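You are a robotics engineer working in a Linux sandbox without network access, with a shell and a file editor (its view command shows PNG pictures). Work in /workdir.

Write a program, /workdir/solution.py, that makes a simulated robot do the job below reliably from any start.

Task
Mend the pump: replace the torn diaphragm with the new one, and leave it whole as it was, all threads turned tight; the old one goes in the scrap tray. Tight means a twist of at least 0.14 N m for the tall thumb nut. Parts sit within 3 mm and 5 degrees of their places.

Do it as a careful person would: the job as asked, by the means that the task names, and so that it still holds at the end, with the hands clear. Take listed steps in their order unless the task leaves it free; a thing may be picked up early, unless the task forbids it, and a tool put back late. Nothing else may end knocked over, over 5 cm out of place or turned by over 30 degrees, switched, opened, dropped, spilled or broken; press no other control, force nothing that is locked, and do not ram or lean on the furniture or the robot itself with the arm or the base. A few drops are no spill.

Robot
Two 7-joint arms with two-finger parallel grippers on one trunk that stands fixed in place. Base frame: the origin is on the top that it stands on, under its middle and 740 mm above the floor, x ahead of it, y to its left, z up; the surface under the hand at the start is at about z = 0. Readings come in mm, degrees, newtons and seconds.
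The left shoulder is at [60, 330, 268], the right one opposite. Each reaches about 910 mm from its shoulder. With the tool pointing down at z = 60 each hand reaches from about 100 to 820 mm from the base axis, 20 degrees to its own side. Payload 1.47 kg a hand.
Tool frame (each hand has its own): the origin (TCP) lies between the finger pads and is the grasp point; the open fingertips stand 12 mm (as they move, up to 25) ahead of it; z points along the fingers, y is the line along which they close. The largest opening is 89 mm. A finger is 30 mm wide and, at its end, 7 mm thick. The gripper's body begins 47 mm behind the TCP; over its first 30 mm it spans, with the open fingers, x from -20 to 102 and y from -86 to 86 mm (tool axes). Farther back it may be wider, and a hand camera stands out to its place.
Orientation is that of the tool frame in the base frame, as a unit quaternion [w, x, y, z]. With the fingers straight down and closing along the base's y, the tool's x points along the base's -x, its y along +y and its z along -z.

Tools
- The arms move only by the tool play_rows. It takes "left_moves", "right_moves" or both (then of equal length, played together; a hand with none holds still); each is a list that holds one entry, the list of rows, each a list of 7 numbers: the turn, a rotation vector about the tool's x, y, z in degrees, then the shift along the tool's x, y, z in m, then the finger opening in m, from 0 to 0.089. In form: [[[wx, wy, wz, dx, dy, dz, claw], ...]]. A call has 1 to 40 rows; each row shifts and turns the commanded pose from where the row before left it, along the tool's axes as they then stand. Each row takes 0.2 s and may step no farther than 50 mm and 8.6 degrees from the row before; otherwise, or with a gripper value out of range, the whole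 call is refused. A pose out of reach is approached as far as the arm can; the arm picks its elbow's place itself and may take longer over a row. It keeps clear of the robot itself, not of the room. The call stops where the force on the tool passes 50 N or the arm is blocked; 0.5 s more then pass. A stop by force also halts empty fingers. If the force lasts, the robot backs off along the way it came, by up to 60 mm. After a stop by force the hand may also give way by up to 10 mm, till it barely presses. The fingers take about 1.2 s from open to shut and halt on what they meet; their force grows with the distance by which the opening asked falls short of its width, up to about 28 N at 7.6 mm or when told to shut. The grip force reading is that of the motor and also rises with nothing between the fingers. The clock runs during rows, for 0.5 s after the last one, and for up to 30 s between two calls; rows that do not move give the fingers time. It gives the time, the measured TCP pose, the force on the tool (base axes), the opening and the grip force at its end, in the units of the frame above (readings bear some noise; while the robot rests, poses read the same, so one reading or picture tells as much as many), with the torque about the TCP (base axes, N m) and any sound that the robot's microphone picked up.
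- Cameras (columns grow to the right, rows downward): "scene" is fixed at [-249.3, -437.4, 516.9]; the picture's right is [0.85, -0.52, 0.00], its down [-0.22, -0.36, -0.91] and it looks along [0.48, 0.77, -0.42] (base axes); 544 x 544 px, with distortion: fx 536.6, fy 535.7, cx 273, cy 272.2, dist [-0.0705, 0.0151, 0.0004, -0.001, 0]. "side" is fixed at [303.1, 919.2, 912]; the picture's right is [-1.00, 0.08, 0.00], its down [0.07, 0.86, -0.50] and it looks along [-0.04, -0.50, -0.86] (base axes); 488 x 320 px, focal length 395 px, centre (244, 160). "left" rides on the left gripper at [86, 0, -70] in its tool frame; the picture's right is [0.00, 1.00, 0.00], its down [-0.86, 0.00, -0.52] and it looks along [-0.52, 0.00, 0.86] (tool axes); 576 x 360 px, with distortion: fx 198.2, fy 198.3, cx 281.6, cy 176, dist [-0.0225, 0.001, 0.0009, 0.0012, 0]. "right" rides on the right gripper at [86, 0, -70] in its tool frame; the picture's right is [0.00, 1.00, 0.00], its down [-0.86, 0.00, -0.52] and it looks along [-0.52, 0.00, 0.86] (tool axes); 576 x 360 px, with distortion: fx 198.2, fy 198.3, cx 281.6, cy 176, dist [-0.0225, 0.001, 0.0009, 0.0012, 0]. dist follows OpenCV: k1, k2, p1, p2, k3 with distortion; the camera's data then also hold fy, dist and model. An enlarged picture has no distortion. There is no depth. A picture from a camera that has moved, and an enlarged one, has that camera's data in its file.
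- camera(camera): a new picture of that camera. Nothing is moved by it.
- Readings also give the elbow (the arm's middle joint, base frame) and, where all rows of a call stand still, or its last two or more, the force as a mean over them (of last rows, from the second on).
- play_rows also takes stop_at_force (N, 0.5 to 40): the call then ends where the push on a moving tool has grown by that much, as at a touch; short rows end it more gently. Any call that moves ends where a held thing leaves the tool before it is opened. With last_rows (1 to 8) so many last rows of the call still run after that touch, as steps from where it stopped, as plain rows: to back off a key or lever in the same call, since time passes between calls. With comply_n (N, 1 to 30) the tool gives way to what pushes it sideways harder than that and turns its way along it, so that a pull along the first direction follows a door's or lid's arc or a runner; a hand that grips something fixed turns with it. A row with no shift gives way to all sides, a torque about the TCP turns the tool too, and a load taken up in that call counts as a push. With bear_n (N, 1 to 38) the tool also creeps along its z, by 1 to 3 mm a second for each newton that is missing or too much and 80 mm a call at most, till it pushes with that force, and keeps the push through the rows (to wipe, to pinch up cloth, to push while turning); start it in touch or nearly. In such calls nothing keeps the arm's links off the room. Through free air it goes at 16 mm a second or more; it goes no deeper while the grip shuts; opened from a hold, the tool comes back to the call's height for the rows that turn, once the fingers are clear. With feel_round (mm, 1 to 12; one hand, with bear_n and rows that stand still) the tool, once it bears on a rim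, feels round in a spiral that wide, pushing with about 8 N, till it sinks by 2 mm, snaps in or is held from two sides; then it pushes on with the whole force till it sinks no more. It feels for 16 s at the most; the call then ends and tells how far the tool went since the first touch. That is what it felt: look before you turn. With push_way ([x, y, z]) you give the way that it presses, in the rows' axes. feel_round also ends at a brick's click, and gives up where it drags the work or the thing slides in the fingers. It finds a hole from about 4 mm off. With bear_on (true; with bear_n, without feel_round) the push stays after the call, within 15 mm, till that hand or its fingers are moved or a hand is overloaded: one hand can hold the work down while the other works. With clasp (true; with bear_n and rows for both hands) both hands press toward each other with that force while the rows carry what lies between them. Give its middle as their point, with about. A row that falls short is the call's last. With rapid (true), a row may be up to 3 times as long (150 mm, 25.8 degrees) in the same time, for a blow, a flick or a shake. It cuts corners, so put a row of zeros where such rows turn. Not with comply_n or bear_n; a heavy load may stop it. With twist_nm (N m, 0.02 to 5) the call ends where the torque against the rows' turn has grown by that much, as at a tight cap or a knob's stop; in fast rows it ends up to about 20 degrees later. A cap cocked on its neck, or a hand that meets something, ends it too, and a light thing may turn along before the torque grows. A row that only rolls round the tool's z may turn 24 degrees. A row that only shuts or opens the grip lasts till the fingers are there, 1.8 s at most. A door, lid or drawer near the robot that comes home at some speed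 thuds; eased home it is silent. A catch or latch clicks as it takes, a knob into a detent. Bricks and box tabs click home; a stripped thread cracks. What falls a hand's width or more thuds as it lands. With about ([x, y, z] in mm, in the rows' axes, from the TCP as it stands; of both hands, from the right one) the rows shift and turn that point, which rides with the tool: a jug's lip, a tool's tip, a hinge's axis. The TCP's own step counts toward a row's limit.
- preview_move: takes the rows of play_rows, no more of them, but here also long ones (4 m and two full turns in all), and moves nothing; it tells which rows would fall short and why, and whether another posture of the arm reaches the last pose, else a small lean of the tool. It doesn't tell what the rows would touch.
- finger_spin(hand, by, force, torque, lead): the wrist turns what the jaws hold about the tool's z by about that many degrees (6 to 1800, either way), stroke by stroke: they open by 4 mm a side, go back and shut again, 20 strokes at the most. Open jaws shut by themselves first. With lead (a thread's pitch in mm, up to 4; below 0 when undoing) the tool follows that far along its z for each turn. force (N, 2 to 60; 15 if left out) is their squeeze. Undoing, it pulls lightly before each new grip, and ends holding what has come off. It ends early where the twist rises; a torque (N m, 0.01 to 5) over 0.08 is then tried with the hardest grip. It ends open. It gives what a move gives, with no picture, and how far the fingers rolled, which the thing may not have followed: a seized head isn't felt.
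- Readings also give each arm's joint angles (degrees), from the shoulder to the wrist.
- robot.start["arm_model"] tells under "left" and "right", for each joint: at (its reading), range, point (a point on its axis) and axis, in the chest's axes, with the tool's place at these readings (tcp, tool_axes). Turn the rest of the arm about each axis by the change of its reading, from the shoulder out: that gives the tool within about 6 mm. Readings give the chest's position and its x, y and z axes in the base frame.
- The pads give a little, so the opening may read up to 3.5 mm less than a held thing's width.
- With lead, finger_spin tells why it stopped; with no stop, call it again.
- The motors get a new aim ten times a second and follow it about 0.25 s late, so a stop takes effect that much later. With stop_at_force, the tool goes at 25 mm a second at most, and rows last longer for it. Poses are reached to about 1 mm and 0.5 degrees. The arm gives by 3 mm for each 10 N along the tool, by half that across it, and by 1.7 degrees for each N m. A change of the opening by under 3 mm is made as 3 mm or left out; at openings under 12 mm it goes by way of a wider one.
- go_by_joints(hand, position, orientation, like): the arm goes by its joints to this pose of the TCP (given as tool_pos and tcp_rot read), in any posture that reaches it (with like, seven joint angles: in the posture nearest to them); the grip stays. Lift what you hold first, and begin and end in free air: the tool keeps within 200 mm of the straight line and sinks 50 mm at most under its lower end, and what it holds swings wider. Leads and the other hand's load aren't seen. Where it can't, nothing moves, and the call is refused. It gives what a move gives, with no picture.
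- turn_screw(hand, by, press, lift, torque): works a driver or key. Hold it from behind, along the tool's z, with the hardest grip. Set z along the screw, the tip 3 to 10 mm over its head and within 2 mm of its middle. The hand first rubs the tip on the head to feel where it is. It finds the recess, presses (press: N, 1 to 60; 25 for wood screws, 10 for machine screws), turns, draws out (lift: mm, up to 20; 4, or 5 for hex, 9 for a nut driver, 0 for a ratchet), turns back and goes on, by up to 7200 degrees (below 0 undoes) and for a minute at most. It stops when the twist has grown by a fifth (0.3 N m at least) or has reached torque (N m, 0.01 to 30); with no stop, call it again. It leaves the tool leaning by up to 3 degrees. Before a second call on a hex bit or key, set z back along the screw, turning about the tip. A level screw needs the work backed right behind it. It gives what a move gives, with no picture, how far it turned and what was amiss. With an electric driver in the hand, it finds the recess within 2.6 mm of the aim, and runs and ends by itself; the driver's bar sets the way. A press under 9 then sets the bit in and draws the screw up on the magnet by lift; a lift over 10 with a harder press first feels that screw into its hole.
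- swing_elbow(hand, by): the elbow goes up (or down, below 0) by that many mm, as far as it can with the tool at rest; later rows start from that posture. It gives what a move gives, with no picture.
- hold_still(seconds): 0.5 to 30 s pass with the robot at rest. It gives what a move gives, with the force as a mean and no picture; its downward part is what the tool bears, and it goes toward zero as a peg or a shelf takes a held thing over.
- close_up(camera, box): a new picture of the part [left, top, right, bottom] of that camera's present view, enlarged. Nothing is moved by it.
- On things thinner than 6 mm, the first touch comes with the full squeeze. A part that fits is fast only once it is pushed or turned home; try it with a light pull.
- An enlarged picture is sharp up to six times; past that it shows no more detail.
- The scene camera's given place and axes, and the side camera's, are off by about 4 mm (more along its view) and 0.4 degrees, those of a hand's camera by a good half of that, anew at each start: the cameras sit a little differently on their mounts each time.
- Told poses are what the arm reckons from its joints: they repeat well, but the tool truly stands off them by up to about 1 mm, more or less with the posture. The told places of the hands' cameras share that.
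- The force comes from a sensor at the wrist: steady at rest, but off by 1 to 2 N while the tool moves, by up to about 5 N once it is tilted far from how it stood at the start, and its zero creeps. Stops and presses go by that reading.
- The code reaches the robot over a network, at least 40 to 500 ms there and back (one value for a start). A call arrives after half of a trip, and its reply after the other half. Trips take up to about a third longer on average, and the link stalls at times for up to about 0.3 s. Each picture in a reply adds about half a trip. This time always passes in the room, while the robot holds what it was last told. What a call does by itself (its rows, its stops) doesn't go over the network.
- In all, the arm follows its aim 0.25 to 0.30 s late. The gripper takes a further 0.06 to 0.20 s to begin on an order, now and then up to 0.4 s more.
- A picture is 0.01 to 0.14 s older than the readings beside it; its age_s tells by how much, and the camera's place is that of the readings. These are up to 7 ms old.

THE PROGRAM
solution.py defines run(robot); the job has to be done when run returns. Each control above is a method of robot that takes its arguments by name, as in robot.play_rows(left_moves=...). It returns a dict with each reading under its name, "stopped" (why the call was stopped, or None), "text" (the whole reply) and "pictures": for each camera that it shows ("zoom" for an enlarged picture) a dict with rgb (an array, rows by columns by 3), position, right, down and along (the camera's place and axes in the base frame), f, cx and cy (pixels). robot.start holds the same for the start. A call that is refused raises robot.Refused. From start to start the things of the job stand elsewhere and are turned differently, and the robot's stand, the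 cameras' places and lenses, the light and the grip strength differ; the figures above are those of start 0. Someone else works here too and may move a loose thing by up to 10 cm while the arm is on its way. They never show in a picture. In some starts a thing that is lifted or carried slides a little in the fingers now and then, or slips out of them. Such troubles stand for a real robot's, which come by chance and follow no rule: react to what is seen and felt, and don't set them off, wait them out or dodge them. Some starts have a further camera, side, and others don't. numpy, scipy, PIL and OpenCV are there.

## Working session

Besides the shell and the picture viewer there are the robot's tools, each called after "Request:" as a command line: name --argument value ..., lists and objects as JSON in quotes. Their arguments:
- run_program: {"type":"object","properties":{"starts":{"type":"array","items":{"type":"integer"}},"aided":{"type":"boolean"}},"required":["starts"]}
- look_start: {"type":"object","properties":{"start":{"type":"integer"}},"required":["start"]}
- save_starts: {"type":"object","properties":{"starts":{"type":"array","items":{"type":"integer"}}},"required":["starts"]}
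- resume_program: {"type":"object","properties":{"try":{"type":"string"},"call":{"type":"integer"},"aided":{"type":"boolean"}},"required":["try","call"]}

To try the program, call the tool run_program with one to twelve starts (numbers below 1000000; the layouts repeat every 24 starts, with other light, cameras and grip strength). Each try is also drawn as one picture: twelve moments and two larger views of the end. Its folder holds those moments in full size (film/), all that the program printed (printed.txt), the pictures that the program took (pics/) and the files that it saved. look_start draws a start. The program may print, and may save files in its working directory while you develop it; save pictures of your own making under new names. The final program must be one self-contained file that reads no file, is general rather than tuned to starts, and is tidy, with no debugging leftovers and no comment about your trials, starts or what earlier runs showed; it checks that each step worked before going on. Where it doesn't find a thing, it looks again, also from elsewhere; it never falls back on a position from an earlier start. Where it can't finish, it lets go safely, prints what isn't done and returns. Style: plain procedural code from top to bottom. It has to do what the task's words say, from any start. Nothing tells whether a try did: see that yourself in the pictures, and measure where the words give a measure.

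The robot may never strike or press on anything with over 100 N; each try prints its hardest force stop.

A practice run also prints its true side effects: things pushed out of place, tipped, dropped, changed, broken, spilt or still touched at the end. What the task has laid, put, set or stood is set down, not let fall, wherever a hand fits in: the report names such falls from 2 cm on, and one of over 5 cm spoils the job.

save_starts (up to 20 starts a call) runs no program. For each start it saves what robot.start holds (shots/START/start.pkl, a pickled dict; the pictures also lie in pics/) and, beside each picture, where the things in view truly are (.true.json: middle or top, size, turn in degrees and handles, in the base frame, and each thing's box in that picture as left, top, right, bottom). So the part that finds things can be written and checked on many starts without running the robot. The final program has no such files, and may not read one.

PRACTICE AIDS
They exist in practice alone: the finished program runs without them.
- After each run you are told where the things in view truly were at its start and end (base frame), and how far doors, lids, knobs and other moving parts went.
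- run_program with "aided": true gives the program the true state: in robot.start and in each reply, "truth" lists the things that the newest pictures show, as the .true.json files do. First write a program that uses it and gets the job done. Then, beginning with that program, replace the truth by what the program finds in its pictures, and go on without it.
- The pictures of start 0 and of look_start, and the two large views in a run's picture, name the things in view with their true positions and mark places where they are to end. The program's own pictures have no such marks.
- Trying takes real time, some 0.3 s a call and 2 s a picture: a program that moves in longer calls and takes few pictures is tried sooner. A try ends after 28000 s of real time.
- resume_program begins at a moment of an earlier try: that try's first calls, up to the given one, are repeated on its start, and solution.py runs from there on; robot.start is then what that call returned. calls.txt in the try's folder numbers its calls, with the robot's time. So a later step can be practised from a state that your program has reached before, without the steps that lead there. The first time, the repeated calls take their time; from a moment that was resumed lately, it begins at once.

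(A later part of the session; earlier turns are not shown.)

```bash
cd /workdir; sed -n 355,412p src/d_job.py; cat src/a_shapes.py
```

```text
        return bot.held is not None
    set_jaws(bot, opening)
    move(bot, above(goal, hover))
    return False


def free_spots(bot, name):
    """Places for a part on the bare table, the handiest first, each with its price."""
    pump = bot.at["pump"]
    reach = max(np.hypot(s.x, s.y) + s.radius for s in SHAPES[name])
    grid = level_grid(pump, 40, 12, 0)
    bare = np.max([paint_map([view], "table", grid) for view in bot.views], 0)
    bare = cv2.erode(cv2.blur(np.float32(bare), (2, 2)), np.ones((2 * int(reach / 12) + 3,) * 2))
    room = np.minimum(gap(TRUNK, grid + [0, 0, 5]), on_table(bot, grid) - 30)
    for other, pose in bot.at.items():
        if other != name:
            room = np.minimum(room, np.min([side_gap(s, to_local(pose, grid)) for s in SHAPES[other]], 0))
    distance = np.linalg.norm(grid[..., :2] - BASES[bot.hand], axis=-1)
    price = np.linalg.norm(grid - pump[:3], axis=-1) + 200 * np.maximum(0.6 - bare, 0) \
        + 2 * np.maximum(reach + 60 - room, 0) + 1.5 * np.maximum(290 - distance, 0)
    price[(room < reach + 32) | (distance < 230) | (distance > 600)] = np.inf
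    spots = []
    while price.min() < np.inf:
        spots.append((grid.reshape(-1, 3)[price.argmin()], price.min()))
        price[np.linalg.norm(grid - spots[-1][0], axis=-1) < 35] = np.inf
    return spots


def let_go(bot, rise):
    """Open the jaws on a part that stands, and rise."""
    name, bot.held = bot.held, None
    bot.fallen.discard(name)
    set_jaws(bot, max(PARTS[name].opening, reading(bot, "gripper_width") + 8))
    move(bot, above(here(bot), rise), 15)


def set_down(bot, goal, height):
    """Lower the held part till it stands on a surface at about this height, leave it there and look at it."""
    name = bot.held
    move(bot, above(goal, 30))
    if bot.held:
        lower(bot, above(goal, -10))
    if bot.held:
        place = goal[:2] - FINGER_TIP * unit(goal[4])[1] * unit(goal[3])
        bot.at[name] = np.array([*place, height, goal[3] - bot.held_yaw])
        let_go(bot, 55)
        if not see(bot, name, bot.at[name], 12 if bot.held_well else 30):
            bot.astray.add(name)


def park(bot):
    """Put the held part on the table. A fallen nut is tipped onto its foot, or else laid so that it can be."""
    name, tilt, goals, prices = bot.held, bot.tilt.get(bot.held), [], []
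    ways = [(roll, bot.held_lean, 2 * abs(wrap(roll - bot.held_yaw)) * (tilt == LYING)) for roll in range(-135, 136, 30)]
    if bot.tips:
        ways = [(roll, bot.held_lean - LYING + short, 10 * short + 5 * abs(roll))
                for roll in (0, -20, 20) for short in (0, 5, 10)] + [(*way[:2], 2000 + way[2]) for way in ways]
    for (spot, price), (roll, lean, extra) in itertools.product(free_spots(bot, name), ways):
"""Replace the diaphragm of the vacuum pump.

Lengths are in mm and angles in degrees, in the base frame. The pose of a thing
is [x, y, z, yaw] of the middle of its underside. The pose of a hand is
[x, y, z, yaw, lean] of the TCP: fingers down, the camera's side toward yaw,
and the wrist leaning that way by lean.
"""
import itertools
import re
from collections import namedtuple
from types import SimpleNamespace

import cv2
import numpy as np
from scipy.optimize import least_squares
from scipy.spatial.transform import Rotation


# ---------------------------------------------------------------- shapes

Solid = namedtuple("Solid", "x y half_x half_y radius low high paint sharp")


def unit(angle):
    return np.stack([np.cos(np.radians(angle)), np.sin(np.radians(angle))], -1)


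def wrap(angle):
    return (angle + 180) % 360 - 180


def bearing(vector):
    return np.degrees(np.arctan2(vector[..., 1], vector[..., 0]))


def spin(yaw):
    c, s = unit(yaw)
    return np.array([[c, -s, 0], [s, c, 0], [0, 0, 1]])


def to_base(pose, points):
    return np.asarray(points, float) @ spin(pose[3]).T + pose[:3]


def to_local(pose, points):
    return (np.asarray(points, float) - pose[:3]) @ spin(pose[3])


def disc(radius, low, high, paint, at=(0, 0), sharp=True):
    return Solid(*at, 0, 0, radius, low, high, paint, sharp)


def block(length, width, low, high, paint, at=(0, 0), sharp=True):
    return Solid(*at, length / 2, width / 2, 0, low, high, paint, sharp)


def shifted(solids, x, y, z):
    return [s._replace(x=s.x + x, y=s.y + y, low=s.low + z, high=s.high + z) for s in solids]


def side_gap(solid, points):
    x = np.abs(points[..., 0] - solid.x) - solid.half_x
    y = np.abs(points[..., 1] - solid.y) - solid.half_y
    return np.hypot(np.maximum(x, 0), np.maximum(y, 0)) + np.minimum(np.maximum(x, y), 0) - solid.radius


def gap(solids, points):
    """Distance from each point to the nearest solid, below zero inside. Flat marks don't count."""
    least = np.full(points.shape[:-1], np.inf)
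    for s in solids:
        if s.high > s.low:
            side, up = side_gap(s, points), np.maximum(s.low - points[..., 2], points[..., 2] - s.high)
            outside = np.hypot(np.maximum(side, 0), np.maximum(up, 0))
            least = np.minimum(least, outside + np.minimum(np.maximum(side, up), 0))
    return least


def outline(solid, height, spacing):
    """Points round a solid at one height, and the bearings of their outward normals."""
    if solid.radius:
        normals = np.linspace(0, 360, int(np.clip(6.3 * solid.radius / spacing, 12, 72)), endpoint=False)
        points = solid.radius * unit(normals)
    else:
        half, points, normals = np.array([solid.half_x, solid.half_y]), [], []
        for normal in (0, 90, 180, 270):
            count = int(np.clip(2 * np.abs(unit(normal + 90)) @ half / spacing, 2, 14))
            points += [half * (unit(normal) + k * unit(normal + 90)) for k in np.linspace(-0.8, 0.8, count)]
            normals += [normal] * count
    return np.column_stack([np.add(points, [solid.x, solid.y]), np.full(len(points), height)]), np.array(normals)


def corners(solids, pose):
    """For each solid, points round its foot and its top."""
    return [to_base(pose, np.vstack([outline(s, z, 8)[0] for z in (s.low, s.high)])) for s in solids]


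STUDS = 39.2 * unit(np.array([90, 205, 335]))
STUD_TOP = 155
LOOSE = 6
UPRIGHT, LYING, UPSIDE_DOWN = 0, 76, 180
MARK = (0, -44.8)

PUMP = [block(230, 110, 0, 8, "dark", (-60, 0)),
        block(92, 92, 8, 90, "case", sharp=False),
        block(98, 82, 8, 76, "blue", (-96, 0), sharp=False),
        block(98, 56, 76, 90, "blue", (-96, 0), sharp=False),
        block(24, 76, 8, 90, "dark", (-157, 0), sharp=False),
        block(43, 43, 90, 112, "dark", (-86, 0), sharp=False),
        disc(48, 90, 105, "metal"),
        disc(29.5, 105, 105, "metal"),
        *[disc(2.9, 105, STUD_TOP, None, at) for at in STUDS]]
PLATE = [disc(48, 0, 16, "metal"),
         *[disc(3.8, 16, 16, None, at) for at in STUDS],
         block(6, 6.4, 16, 16, "red", MARK),
         block(38, 16, 16, 27, "brass"),
         *[disc(5.2, 27, 27, "dark", (x, 0)) for x in (-10, 10)]]
HEAD = [disc(48, 0, 20, "metal"),
        *[disc(3.8, 20, 20, None, at) for at in STUDS],
        block(6, 6.4, 20, 20, "red", MARK),
        *[disc(4, 6, 14, "brass", r * unit(25), sharp=False) for r in (53, 59, 65)],
        disc(12.6, 21, 35, "dark")]
NUT = [disc(6.7, 0, 16.5, "dark"), disc(10.8, 16.5, 26, "dark"), disc(3.4, 26, 26, "dark")]
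NEW = [disc(28, 0, 4.5, "dark"), disc(10.6, 4.5, 14.5, "metal")]
TORN = [disc(28, 0, 4.5, "worn"), disc(10.6, 4.5, 14.5, "metal")]
TABLE = [block(1360, 800, 0, 0, "table")]
BOARD = [block(100, 100, 0, 18, "wood")]
TRAY = [block(130, 110, 0, 4, "red", sharp=False),
        *[block(130, 3, 4, 25, "red", (0, y)) for y in (-53.5, 53.5)],
        *[block(3, 110, 4, 25, "red", (x, 0)) for x in (-63.5, 63.5)]]
LEAFLET = [block(420, 193, 0, 3, None),
           *[block(420, 156 - 0.566 * z, z, z + 33, "print", (0, 0.283 * z - 18), False) for z in range(3, 232, 33)],
           block(420, 3, 262, 265, None, (0, 54)),
           *[block(30, 30, z, z, "plain", (x, 0.566 * z - 96), False) for z in (69, 135, 201) for x in (-245, 245)],
           block(400, 12, 300, 300, "plain", (0, 74), False)]

# A part's place on the pump; the TCP's height over its underside; the jaws' opening before the grip, in it,
# and before a rough grip; the hand's yaws against the part that grip it, and those that fit between the studs.
Part = namedtuple("Part", "shape seat grip opening width wide yaws pump_yaws")
TOWARD_STUDS = (90, 212, 328)
BETWEEN_STUDS = (*TOWARD_STUDS, 270, 32, 148)
NUTS = ("first nut", "second nut", "third nut")
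PARTS = {
    "torn diaphragm": Part(TORN, (0, 0, 100), 31, 30, 15.5, 72, None, BETWEEN_STUDS),
    "new diaphragm": Part(NEW, (0, 0, 100), 31, 30, 15.5, 38, None, BETWEEN_STUDS),
    "valve plate": Part(PLATE, (0, 0, 105), 41.5, 25, 16, 52, (0, 180), (0, 180)),
    "pump head": Part(HEAD, (0, 0, 121), 46.5, 38, 26, 46, range(0, 360, 30), range(0, 360, 30)),
    **{name: Part(NUT, (*at, 141), 26, 31, 21.6, 38, None, bearing(at) + np.array([-25, 0, 25, 155, 180, 205]))
       for name, at in zip(NUTS, STUDS)},
}
SHAPES = {"pump": PUMP, "tray": TRAY, "board": BOARD, "leaflet": LEAFLET,
          **{name: part.shape for name, part in PARTS.items()}}
```

```bash
cd /workdir; cat src/b_vision.py; cat src/z_debug.py; cat dev/drop.py
```

```text
# ---------------------------------------------------------------- seeing

CAMERA_AT = np.array([86, 0, -70])
CAMERA_AXES = np.array([[0, 1, 0], [-0.856, 0, -0.517], [-0.517, 0, 0.856]])

# Brightness, redness, blueness and busyness as logarithms against the table's: (mean, spread).
PAINTS = {
    "table": ((0, 0, 0, 0), (0.25, 0.04, 0.04, 9)),
    "dark": ((-0.85, -0.04, 0.11, 1), (0.35, 0.06, 0.07, 9)),
    "case": ((-0.15, -0.05, 0.09, 1), (0.3, 0.04, 0.05, 9)),
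    "metal": ((0.2, -0.05, 0.1, 1), (0.35, 0.04, 0.045, 9)),
    "blue": ((-0.7, -0.27, 0.38, 1), (0.3, 0.1, 0.11, 9)),
    "red": ((-0.35, 0.87, 0, 1), (0.35, 0.25, 0.1, 9)),
    "brass": ((0.1, 0.1, -0.6, 1), (0.45, 0.12, 0.25, 9)),
    "wood": ((0.22, 0.05, -0.14, 1), (0.18, 0.04, 0.06, 9)),
    "worn": ((-0.3, 0.08, -0.03, 1), (0.3, 0.05, 0.06, 9)),
    "plain": ((0, 0, 0, -0.1), (9, 9, 9, 0.6)),
    "print": ((0.23, -0.03, 0.06, 1.5), (0.4, 0.06, 0.07, 0.55)),
}


def project(pic, points, mount=None):
    """Pixels of base-frame points. The mount is the camera's error: a shift and a turn in its own axes."""
    mount = pic["mount"] if mount is None else mount
    seen = (points - pic["position"]) @ pic["axes"].T - mount[:3]
    seen = seen - np.cross(np.radians(mount[3:]), seen)
    depth = np.maximum(seen[..., 2], 1e-3)
    x, y = np.clip(seen[..., 0] / depth, -2.5, 2.5), np.clip(seen[..., 1] / depth, -2.5, 2.5)
    if pic.get("dist") is not None:
        k1, k2, p1, p2, k3 = pic["dist"]
        r2 = x * x + y * y
        gain = 1 + r2 * (k1 + r2 * (k2 + r2 * k3))
        x, y = x * gain + 2 * p1 * x * y + p2 * (r2 + 2 * x * x), y * gain + 2 * p2 * x * y + p1 * (r2 + 2 * y * y)
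    return np.stack([pic["f"] * x + pic["cx"], pic.get("fy", pic["f"]) * y + pic["cy"]], -1)


def sample(image, pixels):
    return cv2.remap(image, pixels.astype(np.float32), None, cv2.INTER_LINEAR)


def level_grid(centre, reach, step, height):
    offsets = step * np.arange(-reach, reach + 1)
    x, y = np.meshgrid(centre[0] + offsets, centre[1] + offsets, indexing="ij")
    return np.stack([x, y, np.full(x.shape, height)], -1)


def hand_outline(opening):
    """Corners of the hand's convex pieces in the tool frame."""
    inner, tip = opening / 2, 24.5 - 12.5 * (opening / 89) ** 2.5
    pieces = [[(x, y, z) for x in (-38, 42) for y in (-64, 64) for z in (-68, -72)]]
    for side in (-1, 1):
        for section in ([(inner, tip), (inner + 8, tip), (inner, tip - 45), (inner + 8, tip - 45)],
                        [(inner, tip - 19), (inner + 17, tip - 19), (inner, tip - 62), (inner + 19, tip - 62)],
                        [(inner, tip - 50), (inner + 26, tip - 45), (8, -72), (inner + 45, -72)]):
            pieces.append([(x, side * y, z) for x in (-17, 18) for y, z in section])
    return [np.array(piece, float) for piece in pieces]


def prepare(pic, mount, opening, tint=None, hiding=()):
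    """A hand camera's picture with the hand masked out and its colours taken against the table's.

    The tint is the table's redness and blueness in this camera, where already known.
    """
    pic = dict(pic, mount=mount, position=np.array(pic["position"], float),
               axes=np.array([pic["right"], pic["down"], pic["along"]], float))
    own = [(piece - CAMERA_AT) @ CAMERA_AXES.T @ pic["axes"] + pic["position"] for piece in hand_outline(opening)]
    pic["clear"] = np.ones(pic["rgb"].shape[:2], np.float32)
    for piece in [*own, *hiding]:
        cv2.fillConvexPoly(pic["clear"], cv2.convexHull(project(pic, piece).astype(np.int32)), 0)
    pic["log"] = np.log(pic["rgb"].astype(np.float32) + 8)
    smooth = cv2.GaussianBlur(pic["log"], (0, 0), 0.7)
    bright = smooth.mean(-1)
    busy = np.log(cv2.GaussianBlur(np.abs(bright - cv2.GaussianBlur(bright, (0, 0), 2)), (0, 0), 4) + 0.004)
    colour = np.dstack([bright, smooth[..., 0] - smooth[..., 1], smooth[..., 2] - smooth[..., 1], busy])
    pixels = project(pic, level_grid((150, 0), 70, 8, 0)[30:110])
    table = sample(colour, pixels)[sample(pic["clear"], pixels) > 0.99]
    if len(table) < 2000:
        table = colour[pic["clear"] > 0][::20]
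    pic["table"] = np.median(table, 0)
    if tint is not None:
        alike = np.abs(table[:, 1:3] - tint).max(1) < 0.05
        pic["table"][1:3] = tint
        if alike.mean() > 0.04:
            pic["table"] = np.median(table[alike], 0)
    pic["colour"] = colour - pic["table"]
    return pic


def patches(solids, spacing):
    """Points on the top faces of a shape and on the table round it, as (point, paint)."""
    found = []
    for s in solids:
        reach = int((max(s.half_x, s.half_y) + s.radius) / spacing) + 1
        points = level_grid((s.x, s.y), reach, spacing, s.high).reshape(-1, 3)
        keep = side_gap(s, points) < -min(2, min(s.half_x, s.half_y) / 2 + s.radius / 2)
        for other in solids[solids.index(s) + 1:]:
            keep &= (side_gap(other, points) > 1) | (other.high < s.high)
        found += [(point, s.paint) for point in points[keep] if s.paint]
    return found


def rims(solids, spacing):
    """Points on the sharp edges of a shape that no other piece covers, with their normals' bearings."""
    pairs = [outline(s, height, spacing) for s in solids if s.sharp for height in {s.low, s.high}]
    points, normals = np.vstack([p for p, _ in pairs]), np.concatenate([n for _, n in pairs])
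    bare = gap(solids, points + np.column_stack([unit(normals), np.full(len(points), 0.5)])) > 0
    return points[bare], normals[bare]


def in_sight(solids, pose, points, eye):
    toward = to_local(pose, eye) - points
    toward /= np.linalg.norm(toward, axis=1, keepdims=True)
    return gap(solids, points[:, None] + np.geomspace(1.5, 120, 30)[:, None] * toward[:, None]).min(1) > -0.15


def paint_map(pics, paint, grid):
    """How well the pictures show a paint at the points of a grid, from -1 to 1."""
    mean, spread = PAINTS[paint]
    total, count = 0, 0
    for pic in pics:
        pixels = project(pic, grid)
        clear = sample(pic["clear"], pixels) > 0.99
        miss = (((sample(pic["colour"], pixels) - np.float32(mean)) / np.float32(spread)) ** 2).sum(-1)
        total, count = total + clear * (1.4 * np.exp(-miss / 4) - 0.4), count + clear
    return total / np.maximum(count, min(len(pics), 2))


def edge_maps(pics, grid, step):
    """The cosine and the sine of twice the bearing of the edges that show on a grid."""
    maps = 0
    for pic in pics:
        pixels = project(pic, grid)
        blur = 0.5 * step * pic["f"] / np.linalg.norm(grid.mean((0, 1)) - pic["position"])
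        view = cv2.GaussianBlur(sample(cv2.GaussianBlur(pic["log"], (0, 0), blur), pixels), (0, 0), 0.6)
        dx, dy = np.gradient(view, axis=(0, 1))
        clear = cv2.erode(sample(pic["clear"], pixels), np.ones((5, 5))) > 0.99
        strength = (dx * dx + dy * dy).sum(-1) + 0.004
        maps = maps + np.array([(dx * dx - dy * dy).sum(-1), 2 * (dx * dy).sum(-1)]) * clear / strength
    return maps / len(pics)


def search(pics, solids, guess, span, step, yaws, edges=True):
    """Scores of a shape on a grid of places round a guess, with the best yaw at each."""
    size = max(np.hypot(abs(s.x) + s.half_x, abs(s.y) + s.half_y) + s.radius for s in solids)
    marks = patches(solids, max(size / 14, 2.5))
    if guess[2] + solids[0].low < 2:
        margin = 8 + 0.1 * size
        rim = solids[0]._replace(radius=max(s.radius for s in solids) + margin) if solids[0].radius else \
            solids[0]._replace(half_x=solids[0].half_x + margin, half_y=solids[0].half_y + margin)
        marks += [(point, "table") for point in outline(rim, 0, size / 4)[0]]
    pad, reach = int(1.2 * size / step + 12 / step) + 2, int(span / step)
    grids = {}

    def grid(height):
        return grids.setdefault(height, level_grid(guess, reach + pad, step, guess[2] + height))

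    names = sorted({(paint, point[2]) for point, paint in marks})
    maps = [paint_map(pics, paint, grid(height)) for paint, height in names]
    points = np.array([point for point, _ in marks])
    layer = np.array([names.index((paint, point[2])) for point, paint in marks])
    paints = [paint for _, paint in marks]
    weight = np.array([paints.count(paint) ** -0.7 for paint in paints])
    weight /= weight.sum()
    normals = np.zeros(0)
    if edges:
        rim, normals = rims(solids, max(size / 20, 2.5))
        shown = np.any([in_sight(solids, guess, rim, pic["position"]) for pic in pics], 0) if np.ptp(yaws) < 45 \
            else gap(solids, rim + [0, 0, 2]) > 0.5
        rim, normals = rim[shown], normals[shown]
        heights, index = np.unique(rim[:, 2], return_inverse=True)
        layer = np.concatenate([layer, len(maps) + 2 * index, len(maps) + 2 * index + 1])
        maps += [m for height in heights for m in edge_maps(pics, grid(height), step)]
        points = np.vstack([points, rim, rim])
    windows = np.lib.stride_tricks.sliding_window_view(np.float32(maps), (2 * reach + 1,) * 2, axis=(1, 2))
    scores, yaws = [], np.unique(yaws)
    for yaw in yaws:
        i, j = np.round(points @ spin(yaw).T / step).astype(int).T[:2] + pad
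        weights = np.concatenate([weight, *(unit(2 * (normals + yaw)).T / max(len(normals), 1))])
        scores.append(np.tensordot(np.float32(weights), windows[layer, i, j], 1) / (1 + edges))
    places = level_grid(guess, reach, step, guess[2])
    return np.dstack([places, yaws[np.argmax(scores, 0)]]), np.max(scores, 0)


def best_of(poses, scores):
    return poses.reshape(-1, 4)[scores.argmax()], scores.max()


def match_edges(pic, solids, pose, reach):
    """For the shape's edges in sight: the points, their normals in the picture and the edges found along them."""
    points, normals = rims(solids, 2)
    tangents = np.column_stack([unit(normals + 90), 0 * normals])
    for s in solids:
        if s.sharp and 0 < s.radius < 20:
            facing = bearing(to_local(pose, pic["position"])[:2] - [s.x, s.y])
            for side, z in itertools.product((-90, 90), np.arange(s.low + 2, s.high - 1, 3)):
                points = np.vstack([points, [*([s.x, s.y] + s.radius * unit(facing + side)), z]])
                tangents = np.vstack([tangents, [0, 0, 1]])
    shown = in_sight(solids, pose, points, pic["position"])
    points, tangents = points[shown], tangents[shown]
    pixels = project(pic, to_base(pose, points))
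    along = project(pic, to_base(pose, points + tangents)) - pixels
    across = along[:, ::-1] * [1, -1] / np.maximum(np.linalg.norm(along, axis=1, keepdims=True), 1e-9)
    scale = pic["f"] / np.maximum((to_base(pose, points) - pic["position"]) @ pic["axes"][2], 1)
    offsets = np.linspace(-1, 1, 33) * np.maximum(reach * scale, 2.5)[:, None]
    line = pixels[:, None] + offsets[..., None] * across[:, None]
    smooth = cv2.GaussianBlur(np.sqrt(np.float32(pic["rgb"])), (0, 0), 1)
    slope = np.linalg.norm(sample(smooth, line + across[:, None]) - sample(smooth, line - across[:, None]), axis=-1)
    peaks = (slope[:, 1:-1] >= slope[:, :-2]) & (slope[:, 1:-1] > slope[:, 2:])
    pick = (slope[:, 1:-1] * peaks * (1 - 0.6 * np.linspace(-1, 1, 33)[1:-1] ** 2)).argmax(1) + 1
    rows = np.arange(len(points))
    clear = sample(pic["clear"], line).min(1) > 0.99
    strength = np.minimum(slope[rows, pick] * peaks[rows, pick - 1], 1.5) / 1.5
    return points[clear], (across / scale[:, None])[clear], line[rows, pick][clear], strength[clear]


def refine(pics, solids, pose, slack=(9, 9, 0.5, 9), mount_slack=0):
    """Fit a shape to the edges in the pictures: its pose, the camera's mount and the share of edges that fit."""
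    first = np.concatenate([pose, pics[0]["mount"]])
    slack = np.concatenate([slack, mount_slack * np.repeat([1, 0.1], 3)])
    free, values = slack > 0, first.copy()

    def misses(values):
        return [((project(pic, to_base(values[:4], points), values[4:]) - found) * across).sum(1)
                for pic, (points, across, found, _) in zip(pics, matches)]

    def costs(part):
        values[free] = part
        miss = np.concatenate(misses(values)) / (0.2 * reach)
        fit = np.sign(miss) * np.sqrt(np.log1p(miss ** 2)) * strength * 3 / reach / np.sqrt(len(miss) / len(pics) / 9)
        return np.concatenate([fit, (part - first[free]) / slack[free]])

    for reach in (3, 2.5, 2, 1.5, 1.2):
        matches = [match_edges(dict(pic, mount=values[4:]), solids, values[:4], reach) for pic in pics]
        strength = np.concatenate([match[3] for match in matches])
        if len(strength) < 12:
            return pose, first[4:], 0
        values[free] = least_squares(costs, values[free], max_nfev=12).x
    good = (np.abs(np.concatenate(misses(values))) < 0.6) & (strength > 0.2)
    return values[:4], values[4:], good.mean()


def locate(pics, solids, guess, span, turn):
    """Look for a shape within a span and a turn of a guess: its pose and a score from about 0 to 0.8."""
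    size = max(abs(s.x) + s.half_x + s.radius for s in solids)
    step = np.clip(size / 25, 1.5, 3)
    pose, _ = best_of(*search(pics, solids, guess, span, step, guess[3] + np.arange(-turn, turn + 1, 5)))
    pose, score = best_of(*search(pics, solids, pose, 2 * step, 1, pose[3] + np.arange(-6, 7, 1.5) * (turn > 0)))
    return refine(pics, solids, pose, (3, 3, 0.5, 3 * (turn > 0)))[0], score


def fit_mount(pics, solids, guess):
    """The pose of a shape and the camera's mount that agree with pictures from several sides, as in refine."""
    marks = np.column_stack([STUDS, np.full(3, solids[-1].low)])
    seen = [project(pic, to_base(locate([pic], solids, guess, 12, 5)[0], marks)) for pic in pics]

    def misses(values):
        off = [(project(pic, to_base(values[:4], marks), np.append(values[4:], [0, 0, 0])) - pixels) * 200 / pic["f"]
               for pic, pixels in zip(pics, seen)]
        return np.concatenate([np.ravel(off), 5 * values[2:3], values[4:] / 3])

    values = least_squares(misses, np.append(guess, [0, 0, 0]), loss="soft_l1").x
    pose, mount = values[:4], np.append(values[4:], [0, 0, 0])
    for _ in range(2):
        pose, mount, share = refine([dict(pic, mount=mount) for pic in pics], solids, pose, mount_slack=2.5)
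    return pose, mount, share


def nut_shade(eye, pose, tilt):
    """How a nut with its head over a pose looks from an eye, on a 1 mm grid 12 mm up. The bore is darkest."""
    ends = [(s, z) for s in NUT[:2] for z in (s.low, s.high)] + [(NUT[2], 0), (NUT[2], NUT[2].high)]
    rings = np.array([[[*(s.radius * unit(angle)), z] for angle in range(0, 360, 15)] for s, z in ends])
    rings = (rings - rings[2:4].mean((0, 1))) @ Rotation.from_euler("y", tilt, degrees=True).as_matrix().T
    rings = to_base(pose, rings - [0, 0, rings[..., 2].min()])
    flat = eye + (rings - eye) * (pose[2] + 12 - eye[2]) / (rings[..., 2:] - eye[2]) - pose[:3]
    flat = np.int32(4 * (flat[..., 1::-1] + 34.5))
    shade = np.zeros((4 * 69, 4 * 69), np.float32)
    for piece in (flat[0:2], flat[2:4]):
        cv2.fillConvexPoly(shade, cv2.convexHull(piece.reshape(-1, 2)), 1)
    foot, top = rings[4:].mean(1)
    facing = (top - foot) @ (eye - top) / np.linalg.norm(top - foot) / np.linalg.norm(eye - top)
    if abs(facing) > 0.3:
        cv2.fillConvexPoly(shade, flat[5 if facing > 0 else 4], 2)
    return cv2.GaussianBlur(cv2.resize(shade, (69, 69), interpolation=cv2.INTER_AREA), (0, 0), 0.4)


def match_nut(pic, guess):
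    """Fit a nut's outline near a guess: its pose, a score from about 0 to 0.9 and its tilt toward its yaw."""
    grid = level_grid(guess, 34 + 12, 1, guess[2] + 12)
    pixels, blur = project(pic, grid), 0.4 * pic["f"] / np.linalg.norm(guess[:3] - pic["position"])
    dark = cv2.GaussianBlur(pic["log"] @ np.float32([-4 / 3, -1 / 3, 2 / 3]), (0, 0), blur)
    slopes = np.dstack(np.gradient(sample(dark, pixels)))
    clear = cv2.erode(sample(pic["clear"], pixels), np.ones((3, 3))) > 0.99
    slopes *= (clear / np.sqrt((slopes ** 2).sum(-1) + 0.01))[..., None]
    places, fits = level_grid(guess, 12, 1, guess[2]), []
    for tilt, yaw in [(UPRIGHT, 0), (UPSIDE_DOWN, 0), *itertools.product([LYING], range(0, 360, 10))]:
        edges = np.dstack(np.gradient(nut_shade(pic["position"], np.append(guess[:3], yaw), tilt)))
        scores = cv2.matchTemplate(slopes, edges, cv2.TM_CCORR) / np.linalg.norm(edges, axis=-1).sum()
        fits.append((*best_of(np.dstack([places, np.full(scores.shape, yaw)]), scores), tilt))
    return max(fits, key=lambda fit: fit[1])


def locate_nut(pic, guess, span):
    """Look for a nut in any posture among the dark spots within a span of a guess, as in match_nut."""
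    spots = [guess]
    if span > 12:
        grid = level_grid(guess, int(span / 3), 3, guess[2] + 12)
        dark = np.float32(paint_map([pic], "dark", grid))
        spot = cv2.GaussianBlur(dark, (0, 0), 2.5) - cv2.GaussianBlur(dark, (0, 0), 6)
        peaks = spot == cv2.dilate(spot, np.ones((7, 7)))
        spots = grid[peaks][np.argsort(-spot[peaks])[:12]] - [0, 0, 12]
    pose, score, tilt = max((match_nut(pic, spot) for spot in spots), key=lambda fit: fit[1])
    return refine([pic], NUT, pose, (2, 2, 0, 0))[0] if tilt == UPRIGHT else pose, score, tilt


# ==== debug wrappers (development only)
import time as _t, traceback as _tb, pickle as _pk
np.set_printoptions(suppress=True, precision=2, linewidth=200)
_B = {}
def _log(*a):
    with open('log.txt', 'a') as f: print(f"{_B['bot'].reply['time']:6.1f}" if 'bot' in _B else '', '  ' * _B.get('d', 0), *a, file=f)
def _short(x):
    if isinstance(x, np.ndarray): return str(x.round(2)) if x.size < 8 else f'<{x.shape}>'
    if isinstance(x, (float, np.floating)): return f'{x:.2f}'
    if isinstance(x, tuple) and len(x) < 4: return '(' + ', '.join(_short(y) for y in x) + ')'
    if isinstance(x, (str, int, bool, np.bool_, np.integer, type(None))): return str(x)[:170]
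    return '.'
def _wrap(name, enter=False):
    f = globals()[name]
    def g(*a, **k):
        if a and isinstance(a[0], SimpleNamespace): _B['bot'] = a[0]
        if enter: _log('>', name, *[_short(x) for x in a[1:] if _short(x) != '.'])
        _B['d'] = _B.get('d', 0) + 1; t = _t.process_time()
        try: r = f(*a, **k)
        finally: _B['d'] -= 1
        if not (name in ('refine', 'locate') and _B.get('inloc')): _log(name, *[_short(x) for x in a[1:] if _short(x) != '.' and not enter], '->', _short(r if name != 'refine' or 'mount_slack' in k else r[::2]), f'cpu{_t.process_time() - t:.1f}' if _t.process_time() - t > 1 else '')
        return r
    globals()[name] = g
_locate0 = locate
def locate(*a):
    old = _B.get('inloc'); _B['inloc'] = True
    try: return _locate0(*a)
    finally: _B['inloc'] = old
for _n in ('get_ready', 'take_off', 'scrap', 'put_on', 'look_for', 'fasten', 'unscrew', 'insert', 'pick_up', 'park'): _wrap(_n, True)
for _n in ('locate', 'refine', 'approach', 'lower', 'straddle', 'tighten', 'see_on_pump', 'held_offset', 'spot_in_views', 'fit_mount', 'locate_nut'): _wrap(_n)
_straighten0 = straighten
def straighten(bot):
    a = reading(bot, 'joint angles')[2]; _straighten0(bot)
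    if abs(a) > 20: _log('STRAIGHT', round(a), '->', reading(bot, 'joint angles').round())
_approach0 = approach
def approach(bot, *a, **k):
    r = _approach0(bot, *a, **k)
    if r is None:
        _B['k'] = _B.get('k', 0) + 1
        if _B['k'] < 4: _pk.dump(({n: v for n, v in vars(bot).items() if n not in ('robot', 'views', 'picture', 'reply')}, {n: v for n, v in bot.reply.items() if n != 'pictures'}, a, k), open(f"fail{_B['k']}.pkl", 'wb'))
    return r
_photograph0 = photograph
def photograph(bot, *a, **k):
    pic = _photograph0(bot, *a, **k)
    import sys as _s
    _B.setdefault('meta', []).append(dict(by=_s._getframe(1).f_code.co_name, time=bot.reply['time'], at=dict(bot.at), fitted=dict(bot.fitted), held=bot.held, mount=pic['mount'], tint=bot.tint.get(bot.hand), width=float(reading(bot, 'gripper_width')), hand=here(bot), position=pic['position'], f=pic['f']))
    _pk.dump(_B['meta'], open('meta.pkl', 'wb'))
    return pic
_fit_mount0 = fit_mount
def fit_mount(*a):
    _B['inloc'] = True
    try: return _fit_mount0(*a)
    finally: _B['inloc'] = False
_call0 = call
def call(bot, tool, **k):
    _B['bot'] = bot; _B['n'] = _B.get('n', 0) + 1
    name = bot.held; r = _call0(bot, tool, **k)
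    if name and not bot.held: _log('LOST', name, reading(bot, 'tool_pos'))
    if tool == 'preview_move' and 'short' in r['text']: _log('PREVIEW', len(k[bot.hand + '_moves'][0]), re.sub(r'(, \d+)+ ', '.. ', r['text'][r['text'].find('row'):])[:150].replace('\n', ' '))
    if r.get('stopped'): _log('STOP', r['stopped'][11:90], reading(bot, 'tool_pos'), 'F', reading(bot, 'ft_force'), 'T', reading(bot, 'torque')[2], 'w', reading(bot, 'gripper_width'))
    if 'heard' in r['text']: _log('HEARD', r['text'][r['text'].find('heard'):][:40].replace('\n', ' '))
    if tool in ('close_up', 'camera'):
        tr = [(t['name'][:9], t['centre'], t['yaw'], t['tilt']) for t in r.get('truth', []) if 'centre' in t]
        new = [t for t in tr if t not in _B.setdefault('tr', [])]; _B['tr'] += new
        _log('pic call', _B['n'], 'at', reading(bot, 'tool_pos'), 'roll %.0f' % polar_here(bot)[3], 'elb %.0f' % ((reading(bot, 'elbow')[:2] - BASES[bot.hand]) @ unit(polar(bot, here(bot))[0] + 90)), *(['TRUTH', new] if new else []))
    return r
_make_stroke0 = make_stroke
def make_stroke(bot, start, angle, **k):
    r = _make_stroke0(bot, start, angle, **k); _B['turned'] = _B.get('turned', 0) + r
    _B['dev'] = max(_B.get('dev', 0), np.linalg.norm(reading(bot, 'tool_pos') - unpolar(bot, start)[:3])); return r
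_withdraw0 = withdraw
def withdraw(bot, *a):
    _log('TURNED', round(_B.pop('turned', 0) / 360, 2), 'dev', round(_B.pop('dev', 0), 1), 'J', reading(bot, 'joint angles').round()); _withdraw0(bot, *a)
_play0 = play
def play(bot, rows, **k):
    r = _play0(bot, rows, **k)
    if r == SHORT and 'bear_n' not in k: _log('SHORT', reading(bot, 'tool_pos'), bot.reply['text'][:200].replace('\n', ' '))
    return r
_run0 = run
def run(robot):
    try: _run0(robot)
    except Exception: _log(_tb.format_exc()); raise
    _log('END cpu', round(_t.process_time()))


# ==== drop injection (development only)
_rng = np.random.default_rng(SEED + int(abs(hash(tuple(np.round([1, 2], 1)))) % 1))
_call1 = call
def call(bot, tool, **k):
    global _rng
    if 'seeded' not in _B:
        _B['seeded'] = True; _rng = np.random.default_rng(SEED + int(bot.robot.start['pictures']['scene']['rgb'][::7, ::7].sum()))
    if tool == 'play_rows' and bot.held and not any(o in k for o in ('stop_at_force', 'bear_n')):
        rows = k[bot.hand + '_moves'][0]
        hit = np.flatnonzero(_rng.random(len(rows)) < RATE.get('nut' if bot.held in NUTS else bot.held, 0))
        if len(hit) and _B.get('drops', 0) < MOST and _B.get('per', {}).get(bot.held, 0) < 2:
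            _B['drops'] = _B.get('drops', 0) + 1; _B.setdefault('per', {})[bot.held] = _B.get('per', {}).get(bot.held, 0) + 1
            n = hit[0]; wide = (PARTS[bot.held].width + 9) / 1000
            rows = rows[:n] + [r[:6] + [wide] for r in rows[n:n + 2]]
            r = getattr(bot.robot, tool)(**{bot.hand + '_moves': [rows]})
            _log('INJECT', bot.held, r[bot.hand + '_tool_pos'])
            real = bot.robot
            class Fake:
                def play_rows(self, **kk): return dict(real.play_rows(**kk), stopped='stopped at the held thing left the tool')
            bot.robot = Fake()
            try: return _call1(bot, tool, **{bot.hand + '_moves': [[[0] * 7]]})
            finally: bot.robot = real
    return _call1(bot, tool, **k)
```

```bash
cd /workdir; sed -n 300,362p src/d_job.py; cat lg.sh; cat drops.py; ls runs | tail -15
```

```text
    for _ in range(TRIES):
        goals, prices = grips_of(bot, name)
        skip = pump_names(bot) if name in bot.fitted else [name, "board", "tray"]
        goal = approach(bot, goals, hover, skip, prices, rough)
        if goal is None and rough:
            goal = approach(bot, goals, hover, [*skip, *(set(PARTS) - set(bot.fitted))], prices, rough)
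        if goal is None:
            return None
        straighten(bot)
        tilt = bot.tilt.get(name)
        if not (check_pump(bot) if name in bot.fitted else see(bot, name, bot.at[name], 12)):
            find(bot, "pump" if name in bot.fitted else name)
            continue
        changes = grips_of(bot, name)[0] - goal
        changes[:, 3] = wrap(changes[:, 3])
        change = changes[np.all(goals == goal, 1)][0] if rough else min(changes, key=np.linalg.norm)
        change[3] *= not rough
        if np.linalg.norm(change) < 25 and (rough or bot.tilt.get(name) == tilt):
            return goal + change
    return None


def pick_up(bot, name):
    """Grip a part and lift it straight up till it is clear. Gives whether the hand then holds it.

    A loose part that the proper grip has failed on is taken roughly the next time.
    """
    part, seated = PARTS[name], name in bot.fitted
    rough = name in bot.awkward and not seated
    hover, opening = 55 if not seated else 30 if name in NUTS else 70, part.wide if rough else part.opening
    set_jaws(bot, opening)
    goal = reach_for(bot, name, rough_grips if rough else grips, hover)
    if goal is None and (rough or seated):
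        raise Unfinished(f"the hand can't get at the {name}")
    if goal is None or seated != (name in bot.fitted):
        bot.awkward.add(name)
        return False
    move(bot, above(goal, hover if rough else max(hover - 20, 30)))
    if lower(bot, goal, 5) < goal[2] + (25 if rough else 6):
        set_jaws(bot, 0)
    width = reading(bot, "gripper_width")
    if not (0.6 * part.width < width < opening - 2 if rough else abs(width - part.width) < 3):
        bot.fitted.pop(name, None)
        bot.astray.add(name)
        bot.awkward ^= {name}
    elif name in NUTS and seated and lower(bot, above(goal, 9), 5) < goal[2] + 7:
        move(bot, goal, 4)
        set_fitted(bot, name, LOOSE - 2)
    else:
        bot.held, bot.held_yaw, bot.held_lean = name, goal[3] - bot.at[name][3], goal[4]
        bot.held_well = not rough and not bot.tilt.get(name) and goal[4] == seat_lean(bot, name)
        bot.tips = not rough and can_tip(bot.tilt.get(name), bot.held_yaw, goal[4])
        bot.awkward.discard(name)
        bot.fitted.pop(name, None)
        move(bot, above(goal, STUD_TOP + 8 + most_slide(part) - bot.at[name][2] if seated else 30), 10)
        return bot.held is not None
    set_jaws(bot, opening)
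    move(bot, above(goal, hover))
    return False


def free_spots(bot, name):
    """Places for a part on the bare table, the handiest first, each with its price."""
#!/bin/sh
# lg.sh RUN START FROM TO [grep -v pattern]
awk -v a=$3 -v b=$4 '$1+0>=a && $1+0<=b' runs/$1_start$2/log.txt | grep -v "${5:-zzzz}" | sed 's/  */ /g; s/\[ /[/g; s/the force on the tool changed by as much as was asked[^[]*/touch /; s/(left hand): //; s/(right hand): //' | cut -c1-${W:-210}
import sys,re,glob,ast
run=sys.argv[1]
for d in sorted(glob.glob(f'runs/{run}_start*')):
    if len(sys.argv)>2 and d.split('start')[1] not in sys.argv[2:]: continue
    L=open(d+'/log.txt').read().splitlines()
    print('==',d.split('_')[1], open(d+'/printed.txt').read()[:70].strip())
    want=None
    for l in L:
        t=l.split()[0]
        if ' LOST ' in l:
            m=re.search(r'LOST (.*?) \[(.*)\]',l); want=m[1]; print(' ',t,'LOST',want,[round(float(x)) for x in m[2].split()],end=' ')
            key='tall thum' if 'nut' in want else want[:9]; got=False
        elif want and 'TRUTH' in l and not got:
            tr=[x for x in ast.literal_eval(l[l.find('TRUTH')+6:]) if x[0]==key]
            if tr: print('=>',[( [round(v) for v in x[1]],x[3]) for x in tr][:2],end=' '); got=True
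        elif want and re.search(r'(pick_up -> True|INJECT)',l): print('| picked at',t); want=None
        if re.search(r'STOP.*(passed|blocked|over)',l): print('\n   ',re.sub(' +',' ',l)[:170])
    if want: print()
023_start1033
023_start1034
023_start1035
024_start1024
024_start1025
024_start1026
024_start1027
024_start1028
024_start1029
024_start1030
024_start1031
024_start1032
024_start1033
024_start1034
024_start1035
```

```bash
cd /workdir; python3 drops.py 024 1025 1029 1030 1035 | cut -c1-220 | head -60; grep -n "third nut" runs/024_start1029/log.txt | sed 's/  */ /g' | cut -c1-140 | tail -25
```

```text
== start1025 Stopped: there is no place to put the second nut. Not done: fit the se
  404.8 LOST pump head [246, 81, 222] => [([222, 37, 24], 7)] | picked at 419.7
  730.5 LOST second nut [200, 45, 58] => [([146, 109, 10], 76)] | picked at 746.7
  755.8 LOST second nut [188, -16, 54] => [([216, -15, 10], 76)] | picked at 772.3

     776.8 STOP row 16 (left hand): the arm was blocked (forearm on something outside); the com [178. 9.2 56.2] F [-0.6 0.5 -0.7] T 0.0 w 21.6

     778.3 STOP row 3 (left hand): the arm was blocked (forearm on something outside); the comm [178.4 9.8 55.5] F [-0.7 0.1 -0.9] T 0.05 w 21.6

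     781.3 STOP row 5 (left hand): the arm was blocked (hand on something outside); the command [179.4 8.7 50.1] F [-0.6 0.3 -0.8] T 0.03 w 21.6
== start1029 Stopped: the hand can't get at the torn diaphragm. Not done: scrap the
  245.5 LOST first nut [129, -100, 231] => [([129, -100, 160], 0)] | picked at 466.3
  470.5 LOST first nut [166, -48, 231] => [([116, -68, 151], 76)] | picked at 492.2
  783.0 LOST torn diaphragm [144, -63, 201] => [([143, -63, 107], 0)] | picked at 802.6
  808.0 LOST torn diaphragm [264, -180, 202] => [([240, -451, 7], 180)] | picked at 1526.4
== start1030 Stopped: the pump isn't found. Not done: take off the valve plate, scr
  200.8 LOST first nut [156, 71, 56] => [([167, 95, 10], 76)] | picked at 409.8
  631.3 LOST third nut [123, 34, 59] => [([118, 36, 13], 0)] | picked at 653.8
  690.8 LOST valve plate [156, 207, 187] | picked at 717.2
  721.4 LOST valve plate [158, 207, 214] => [([157, 206, 169], 0)] 
== start1035 Stopped: the hand can't get at the first nut. Not done: fit the first
  225.8 LOST first nut [176, 90, 181] => [([158, 128, 13], 180)] | picked at 361.6
  366.8 LOST second nut [148, 65, 214] => [([150, 67, 13], 0)] | picked at 583.1
  587.8 LOST third nut [105, 214, 231] => [([112, 228, 151], 77)] | picked at 617.1
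  629.7 LOST third nut [204, 48, 57] => [([204, 54, 10], 76)] | picked at 650.5

    2341.8 STOP row 10 (left hand): the force on the tool passed its limit at 50 N (the reading [131.8 46.3 27.5] F [0.3 0.2 0.8] T 0.0 w 21.2
238: 606.1 > take_off third nut
239: 606.1 > unscrew third nut
244: 616.9 straddle third nut 1 -> (240, -44.97) 
247: 680.0 > pick_up third nut
968:1867.3 > put_on third nut
969:1867.3 > pick_up third nut
992:1889.8 > fasten third nut
```

```bash
cd /workdir; cat runs/024_start1029/printed.txt | head; ./lg.sh 024 1029 1885 2100 "refine\|locate" | head -40; echo; ./lg.sh 024 1025 765 800 "refine\|locate" | head -30;  ./lg.sh 024 1035 2300 2345 "refine\|locate" | head -30
```

```text
Stopped: the hand can't get at the torn diaphragm. Not done: scrap the torn diaphragm, fit the third nut
1887.1 STOP row 6 touch [114.9 -36. 175.4] F [0.3 0.5 0.9] T 0.04 w 21.7
1887.1 lower [115.44 -36.18 170.54 338.9 0. ] 4 -> 175.40 
1889.8 insert -> None 
1889.8 > fasten third nut
1892.7 approach <(21, 5)> 24 <(21,)> False -> [115.64 -35.82 186.7 -25.71 0. ] 
1892.7 pic call 1096 at [115. -36.5 212.9] roll -105 elb 40 TRUTH [('vacuum pu', [198.0, -86.0, 78.0], 159.0, 0), ('valve pla', [142.0, -65.0, 119.0], 159.0, 0), ('tall thum', [128.0, -101.0, 154.0], 159.0, 0),
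1896.2 lower [115.52 -36.02 186.99 -25.7 0. ] 5 -> 189.10 
1897.2 approach <(21, 5)> 24 <(21,)> False -> [115.52 -36.02 186.99 -25.7 0. ] 
1897.2 pic call 1101 at [115.5 -37.4 213.2] roll -105 elb 42
1901.0 lower [115.34 -36.24 187.16 -25.67 0. ] 5 -> 189.30 
1902.1 approach <(21, 5)> 24 <(21,)> False -> [115.34 -36.24 187.16 -25.67 0. ] 
1902.1 pic call 1106 at [115.5 -37.3 213.4] roll -105 elb 40
1905.9 lower [115.39 -36.2 187.19 -25.68 0. ] 5 -> 189.80 
1906.9 > scrap torn diaphragm
1906.9 > pick_up torn diaphragm
1916.7 approach <(432, 5)> 55 <(432,)> True -> [239.12 -452.11 25. 270. 0. ] 
1920.9 STRAIGHT -50 -> [-35. -40. 1. 177. 2. 43. 54.]
1920.9 pic call 1120 at [239.2 -452.1 79.7] roll -56 elb 4
1920.9 > look_for torn diaphragm
1924.1 approach -> [232.17 -412.72 180. 280. 0. ] 
1924.1 pic call 1123 at [232.5 -412.4 180.2] roll -54 elb 16
1928.8 approach -> [201.53 -465.79 180. 20. 0. ] 
1928.8 pic call 1126 at [201. -465.1 180.8] roll 64 elb -159
1932.2 STRAIGHT -28 -> [-42. -61. -2. 168. -2. 72. -62.]
1936.7 approach -> [259.12 -486.75 180. 120. 0. ] 
1936.7 pic call 1131 at [259.2 -486.1 180. ] roll 158 elb -94
1939.9 STRAIGHT -23 -> [-35. -43. -3. 161. -2. 62. -156.]
1943.8 approach -> [239.12 -452.11 390. 75.72 0. ] 
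1943.8 pic call 1136 at [239.2 -452.1 389.4] roll 110 elb 41
1943.8 look_for -> True cpu1.6
1947.8 approach <(432, 5)> 55 <(432,)> True -> [239.24 -451.94 25. 75. 0. ] 
1947.8 pic call 1139 at [239.2 -452.7 79.1] roll 109 elb 30
1947.8 > look_for torn diaphragm
1950.9 approach -> [219.24 -486.58 180. 60. 0. ] 
1950.9 pic call 1142 at [218.7 -487.3 179.4] roll 105 elb 38
1955.6 approach -> [208.6 -426.23 180. 320. 0. ] 
1955.6 pic call 1145 at [209.3 -426.6 179.6] roll -7 elb 188
1959.0 STRAIGHT 31 -> [-35. -67. 2. 171. 2. 77. 5.]
1963.5 approach -> [269.89 -426.23 180. 220. 0. ] 
1963.5 pic call 1150 at [269.8 -425.6 179.8] roll -115 elb 145

 766.3 approach <(8, 5)> 55 <(8,)> False -> [219.9 -32.91 27.99 280. 24. ] 
 766.3 pic call 423 at [219.7 -33.1 83.3] roll -14 elb -4
 769.9 lower [218.9 -30.91 27.99 280. 24. ] 5 -> 29.00 
 772.3 pick_up -> True 
 772.3 > park
 776.8 STOP row 16 the arm was blocked (forearm on something outside); the com [178. 9.2 56.2] F [-0.6 0.5 -0.7] T 0.0 w 21.6
 776.8 approach 30 -> None 
 776.8 > park
 778.3 STOP row 3 the arm was blocked (forearm on something outside); the comm [178.4 9.8 55.5] F [-0.7 0.1 -0.9] T 0.05 w 21.6
 778.3 approach 30 -> None 
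 781.3 STOP row 5 the arm was blocked (hand on something outside); the command [179.4 8.7 50.1] F [-0.6 0.3 -0.8] T 0.03 w 21.6
 781.3 lower [178.4 9.8 0. -69.71 -50.39] -> 50.10 
 789.5 STRAIGHT -84 -> [142. 37. -79. 181. -26. -70. 37.]
 793.6 STRAIGHT -79 -> [142. 37. -79. 181. -26. -70. 37.]
 797.6 STRAIGHT -79 -> [142. 37. -79. 181. -26. -70. 37.]
2302.9 pic call 1139 at [132.1 47.9 82.8] roll -134 elb -20
2302.9 park -> None 
2302.9 > pick_up third nut
2306.1 approach <(8, 5)> 55 <(8,)> False -> [133.14 48.37 27.55 510. 12. ] 
2306.1 pic call 1142 at [133. 48.3 82.9] roll -135 elb -20
2310.9 lower [132.14 48.37 27.55 510. 12. ] 5 -> 27.70 
2314.1 pick_up -> True 
2314.1 > park
2316.4 approach 30 -> [132.14 47.37 27.55 -209.99 12. ] 
2320.6 STOP row 10 touch [132. 47. 27.7] F [0.4 0.2 0.6] T 0.0 w 21.2
2320.6 lower [132.14 47.37 17.55 -209.99 12. ] -> 27.70 
2323.8 pic call 1153 at [132. 47.3 83.1] roll -134 elb -20
2323.8 park -> None 
2323.8 > pick_up third nut
2327.3 approach <(8, 5)> 55 <(8,)> False -> [132.14 48.37 27.55 510. 12. ] 
2327.3 pic call 1156 at [131.8 48.7 82.8] roll -134 elb -20
2332.1 lower [132.14 48.37 27.55 510. 12. ] 5 -> 27.40 
2335.5 pick_up -> True 
2335.5 > park
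2337.7 approach 30 -> [132.14 47.37 27.55 -209.99 12. ] 
2341.8 STOP row 10 the force on the tool passed its limit at 50 N (the reading [131.8 46.3 27.5] F [0.3 0.2 0.8] T 0.0 w 21.2
2341.8 lower [132.14 47.37 17.55 -209.99 12. ] -> 27.50 
```

```bash
cd /workdir; ls runs/024_start1029 | head; sed -n 1094,1104p runs/024_start1029/calls.txt | cut -c1-330; ./lg.sh 024 1029 1866 1888 "refine\|locate" | head -20;  grep -n "straddle\|TURNED" runs/024_start1029/log.txt | sed 's/  */ /g' | cut -c1-140 | head -20
```

```text
calls.txt
fail1.pkl
fail2.pkl
fail3.pkl
film
film.png
log.txt
meta.pkl
pics
printed.txt
1094 1887.1 s play_rows
1095 1888.3 s play_rows
1096 1889.8 s play_rows
1097 1890.8 s play_rows
1098 1891.1 s preview_move
1099 1892.7 s play_rows
1100 1893.1 s close_up
1101 1894.4 s play_rows
1102 1896.2 s play_rows
1103 1897.2 s play_rows
1104 1897.6 s preview_move
1867.3 fasten -> None 
1867.3 put_on -> None cpu2.5
1867.3 > put_on third nut
1867.3 > pick_up third nut
1871.3 approach <(96, 5)> 55 <(96,)> False -> [179.67 56.6 26. 30. 0. ] 
1871.3 pic call 1080 at [178.9 56.6 80.7] roll -43 elb -1 TRUTH [('pump head', [135.0, -62.0, 139.0], 159.0, 0), ('tall thum', [182.0, -61.0, 154.0], -53.0, 0)]
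1875.5 lower [179.65 56.52 26. 30. 0. ] 5 -> 26.50 
1878.3 pick_up -> True 
1878.3 > insert
1882.5 approach <(6, 5)> 41.00 [0. 0. 0. 0. 0. 0.] -> [115.38 -35.32 172.84 338.62 0. ] 
1882.5 pic call 1087 at [115. -36.2 213.6] roll -101 elb 34 TRUTH [('tall thum', [116.0, -37.0, 200.0], -19.0, 1)]
1882.5 pic call 1088 at [115. -36.2 213.6] roll -101 elb 34 TRUTH [('tall thum', [116.0, -36.0, 200.0], -19.0, 1)]
1882.5 held_offset -> [0.19 0.36 -0.34 0. 0. ] 
1887.1 STOP row 6 touch [114.9 -36. 175.4] F [0.3 0.5 0.9] T 0.04 w 21.7
1887.1 lower [115.44 -36.18 170.54 338.9 0. ] 4 -> 175.40 
76: 159.1 straddle first nut 1 -> (240, -210.01) cpu1.4
77: 220.9 TURNED 6.67 dev 1.4 J [ 5. -82. 50. 157. 50. 97. 70.]
117: 275.6 straddle first nut 1 -> (240, -135.05) 
118: 300.7 TURNED 2.67 dev 0.9 J [ 38. -55. 32. 160. 26. 72. 96.]
133: 326.4 straddle first nut 1 -> (240, -134.97) 
134: 350.7 TURNED 2.67 dev 0.6 J [ 37. -55. 32. 160. 27. 73. 95.]
149: 376.2 straddle first nut 1 -> (240, -135.03) 
150: 401.0 TURNED 2.67 dev 0.8 J [ 37. -55. 32. 160. 27. 73. 95.]
165: 426.8 straddle first nut 1 -> (240, -135.05) 
166: 451.5 TURNED 2.67 dev 0.7 J [ 36. -55. 33. 160. 28. 73. 95.]
218: 518.6 straddle second nut 1 -> (240, -14.97) 
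219: 580.9 TURNED 6.67 dev 1.4 J [ 66. -33. -0. 154. -0. 59. 121.]
244: 616.9 straddle third nut 1 -> (240, -44.97) 
245: 677.8 TURNED 6.67 dev 1.2 J [ 72. -32. 7. 153. 4. 59. 116.]
923:1680.9 straddle first nut -1 -> (-240, 120.03) 
927:1755.8 TURNED -6.12 dev 1.5 J [105. -53. -29. 162. -25. 70. -97.]
961:1792.8 straddle second nut -1 -> (-240, 150.02) 
965:1864.1 TURNED -6.16 dev 0.6 J [ 101. -38. -33. 153. -22. 62. -101.]
```

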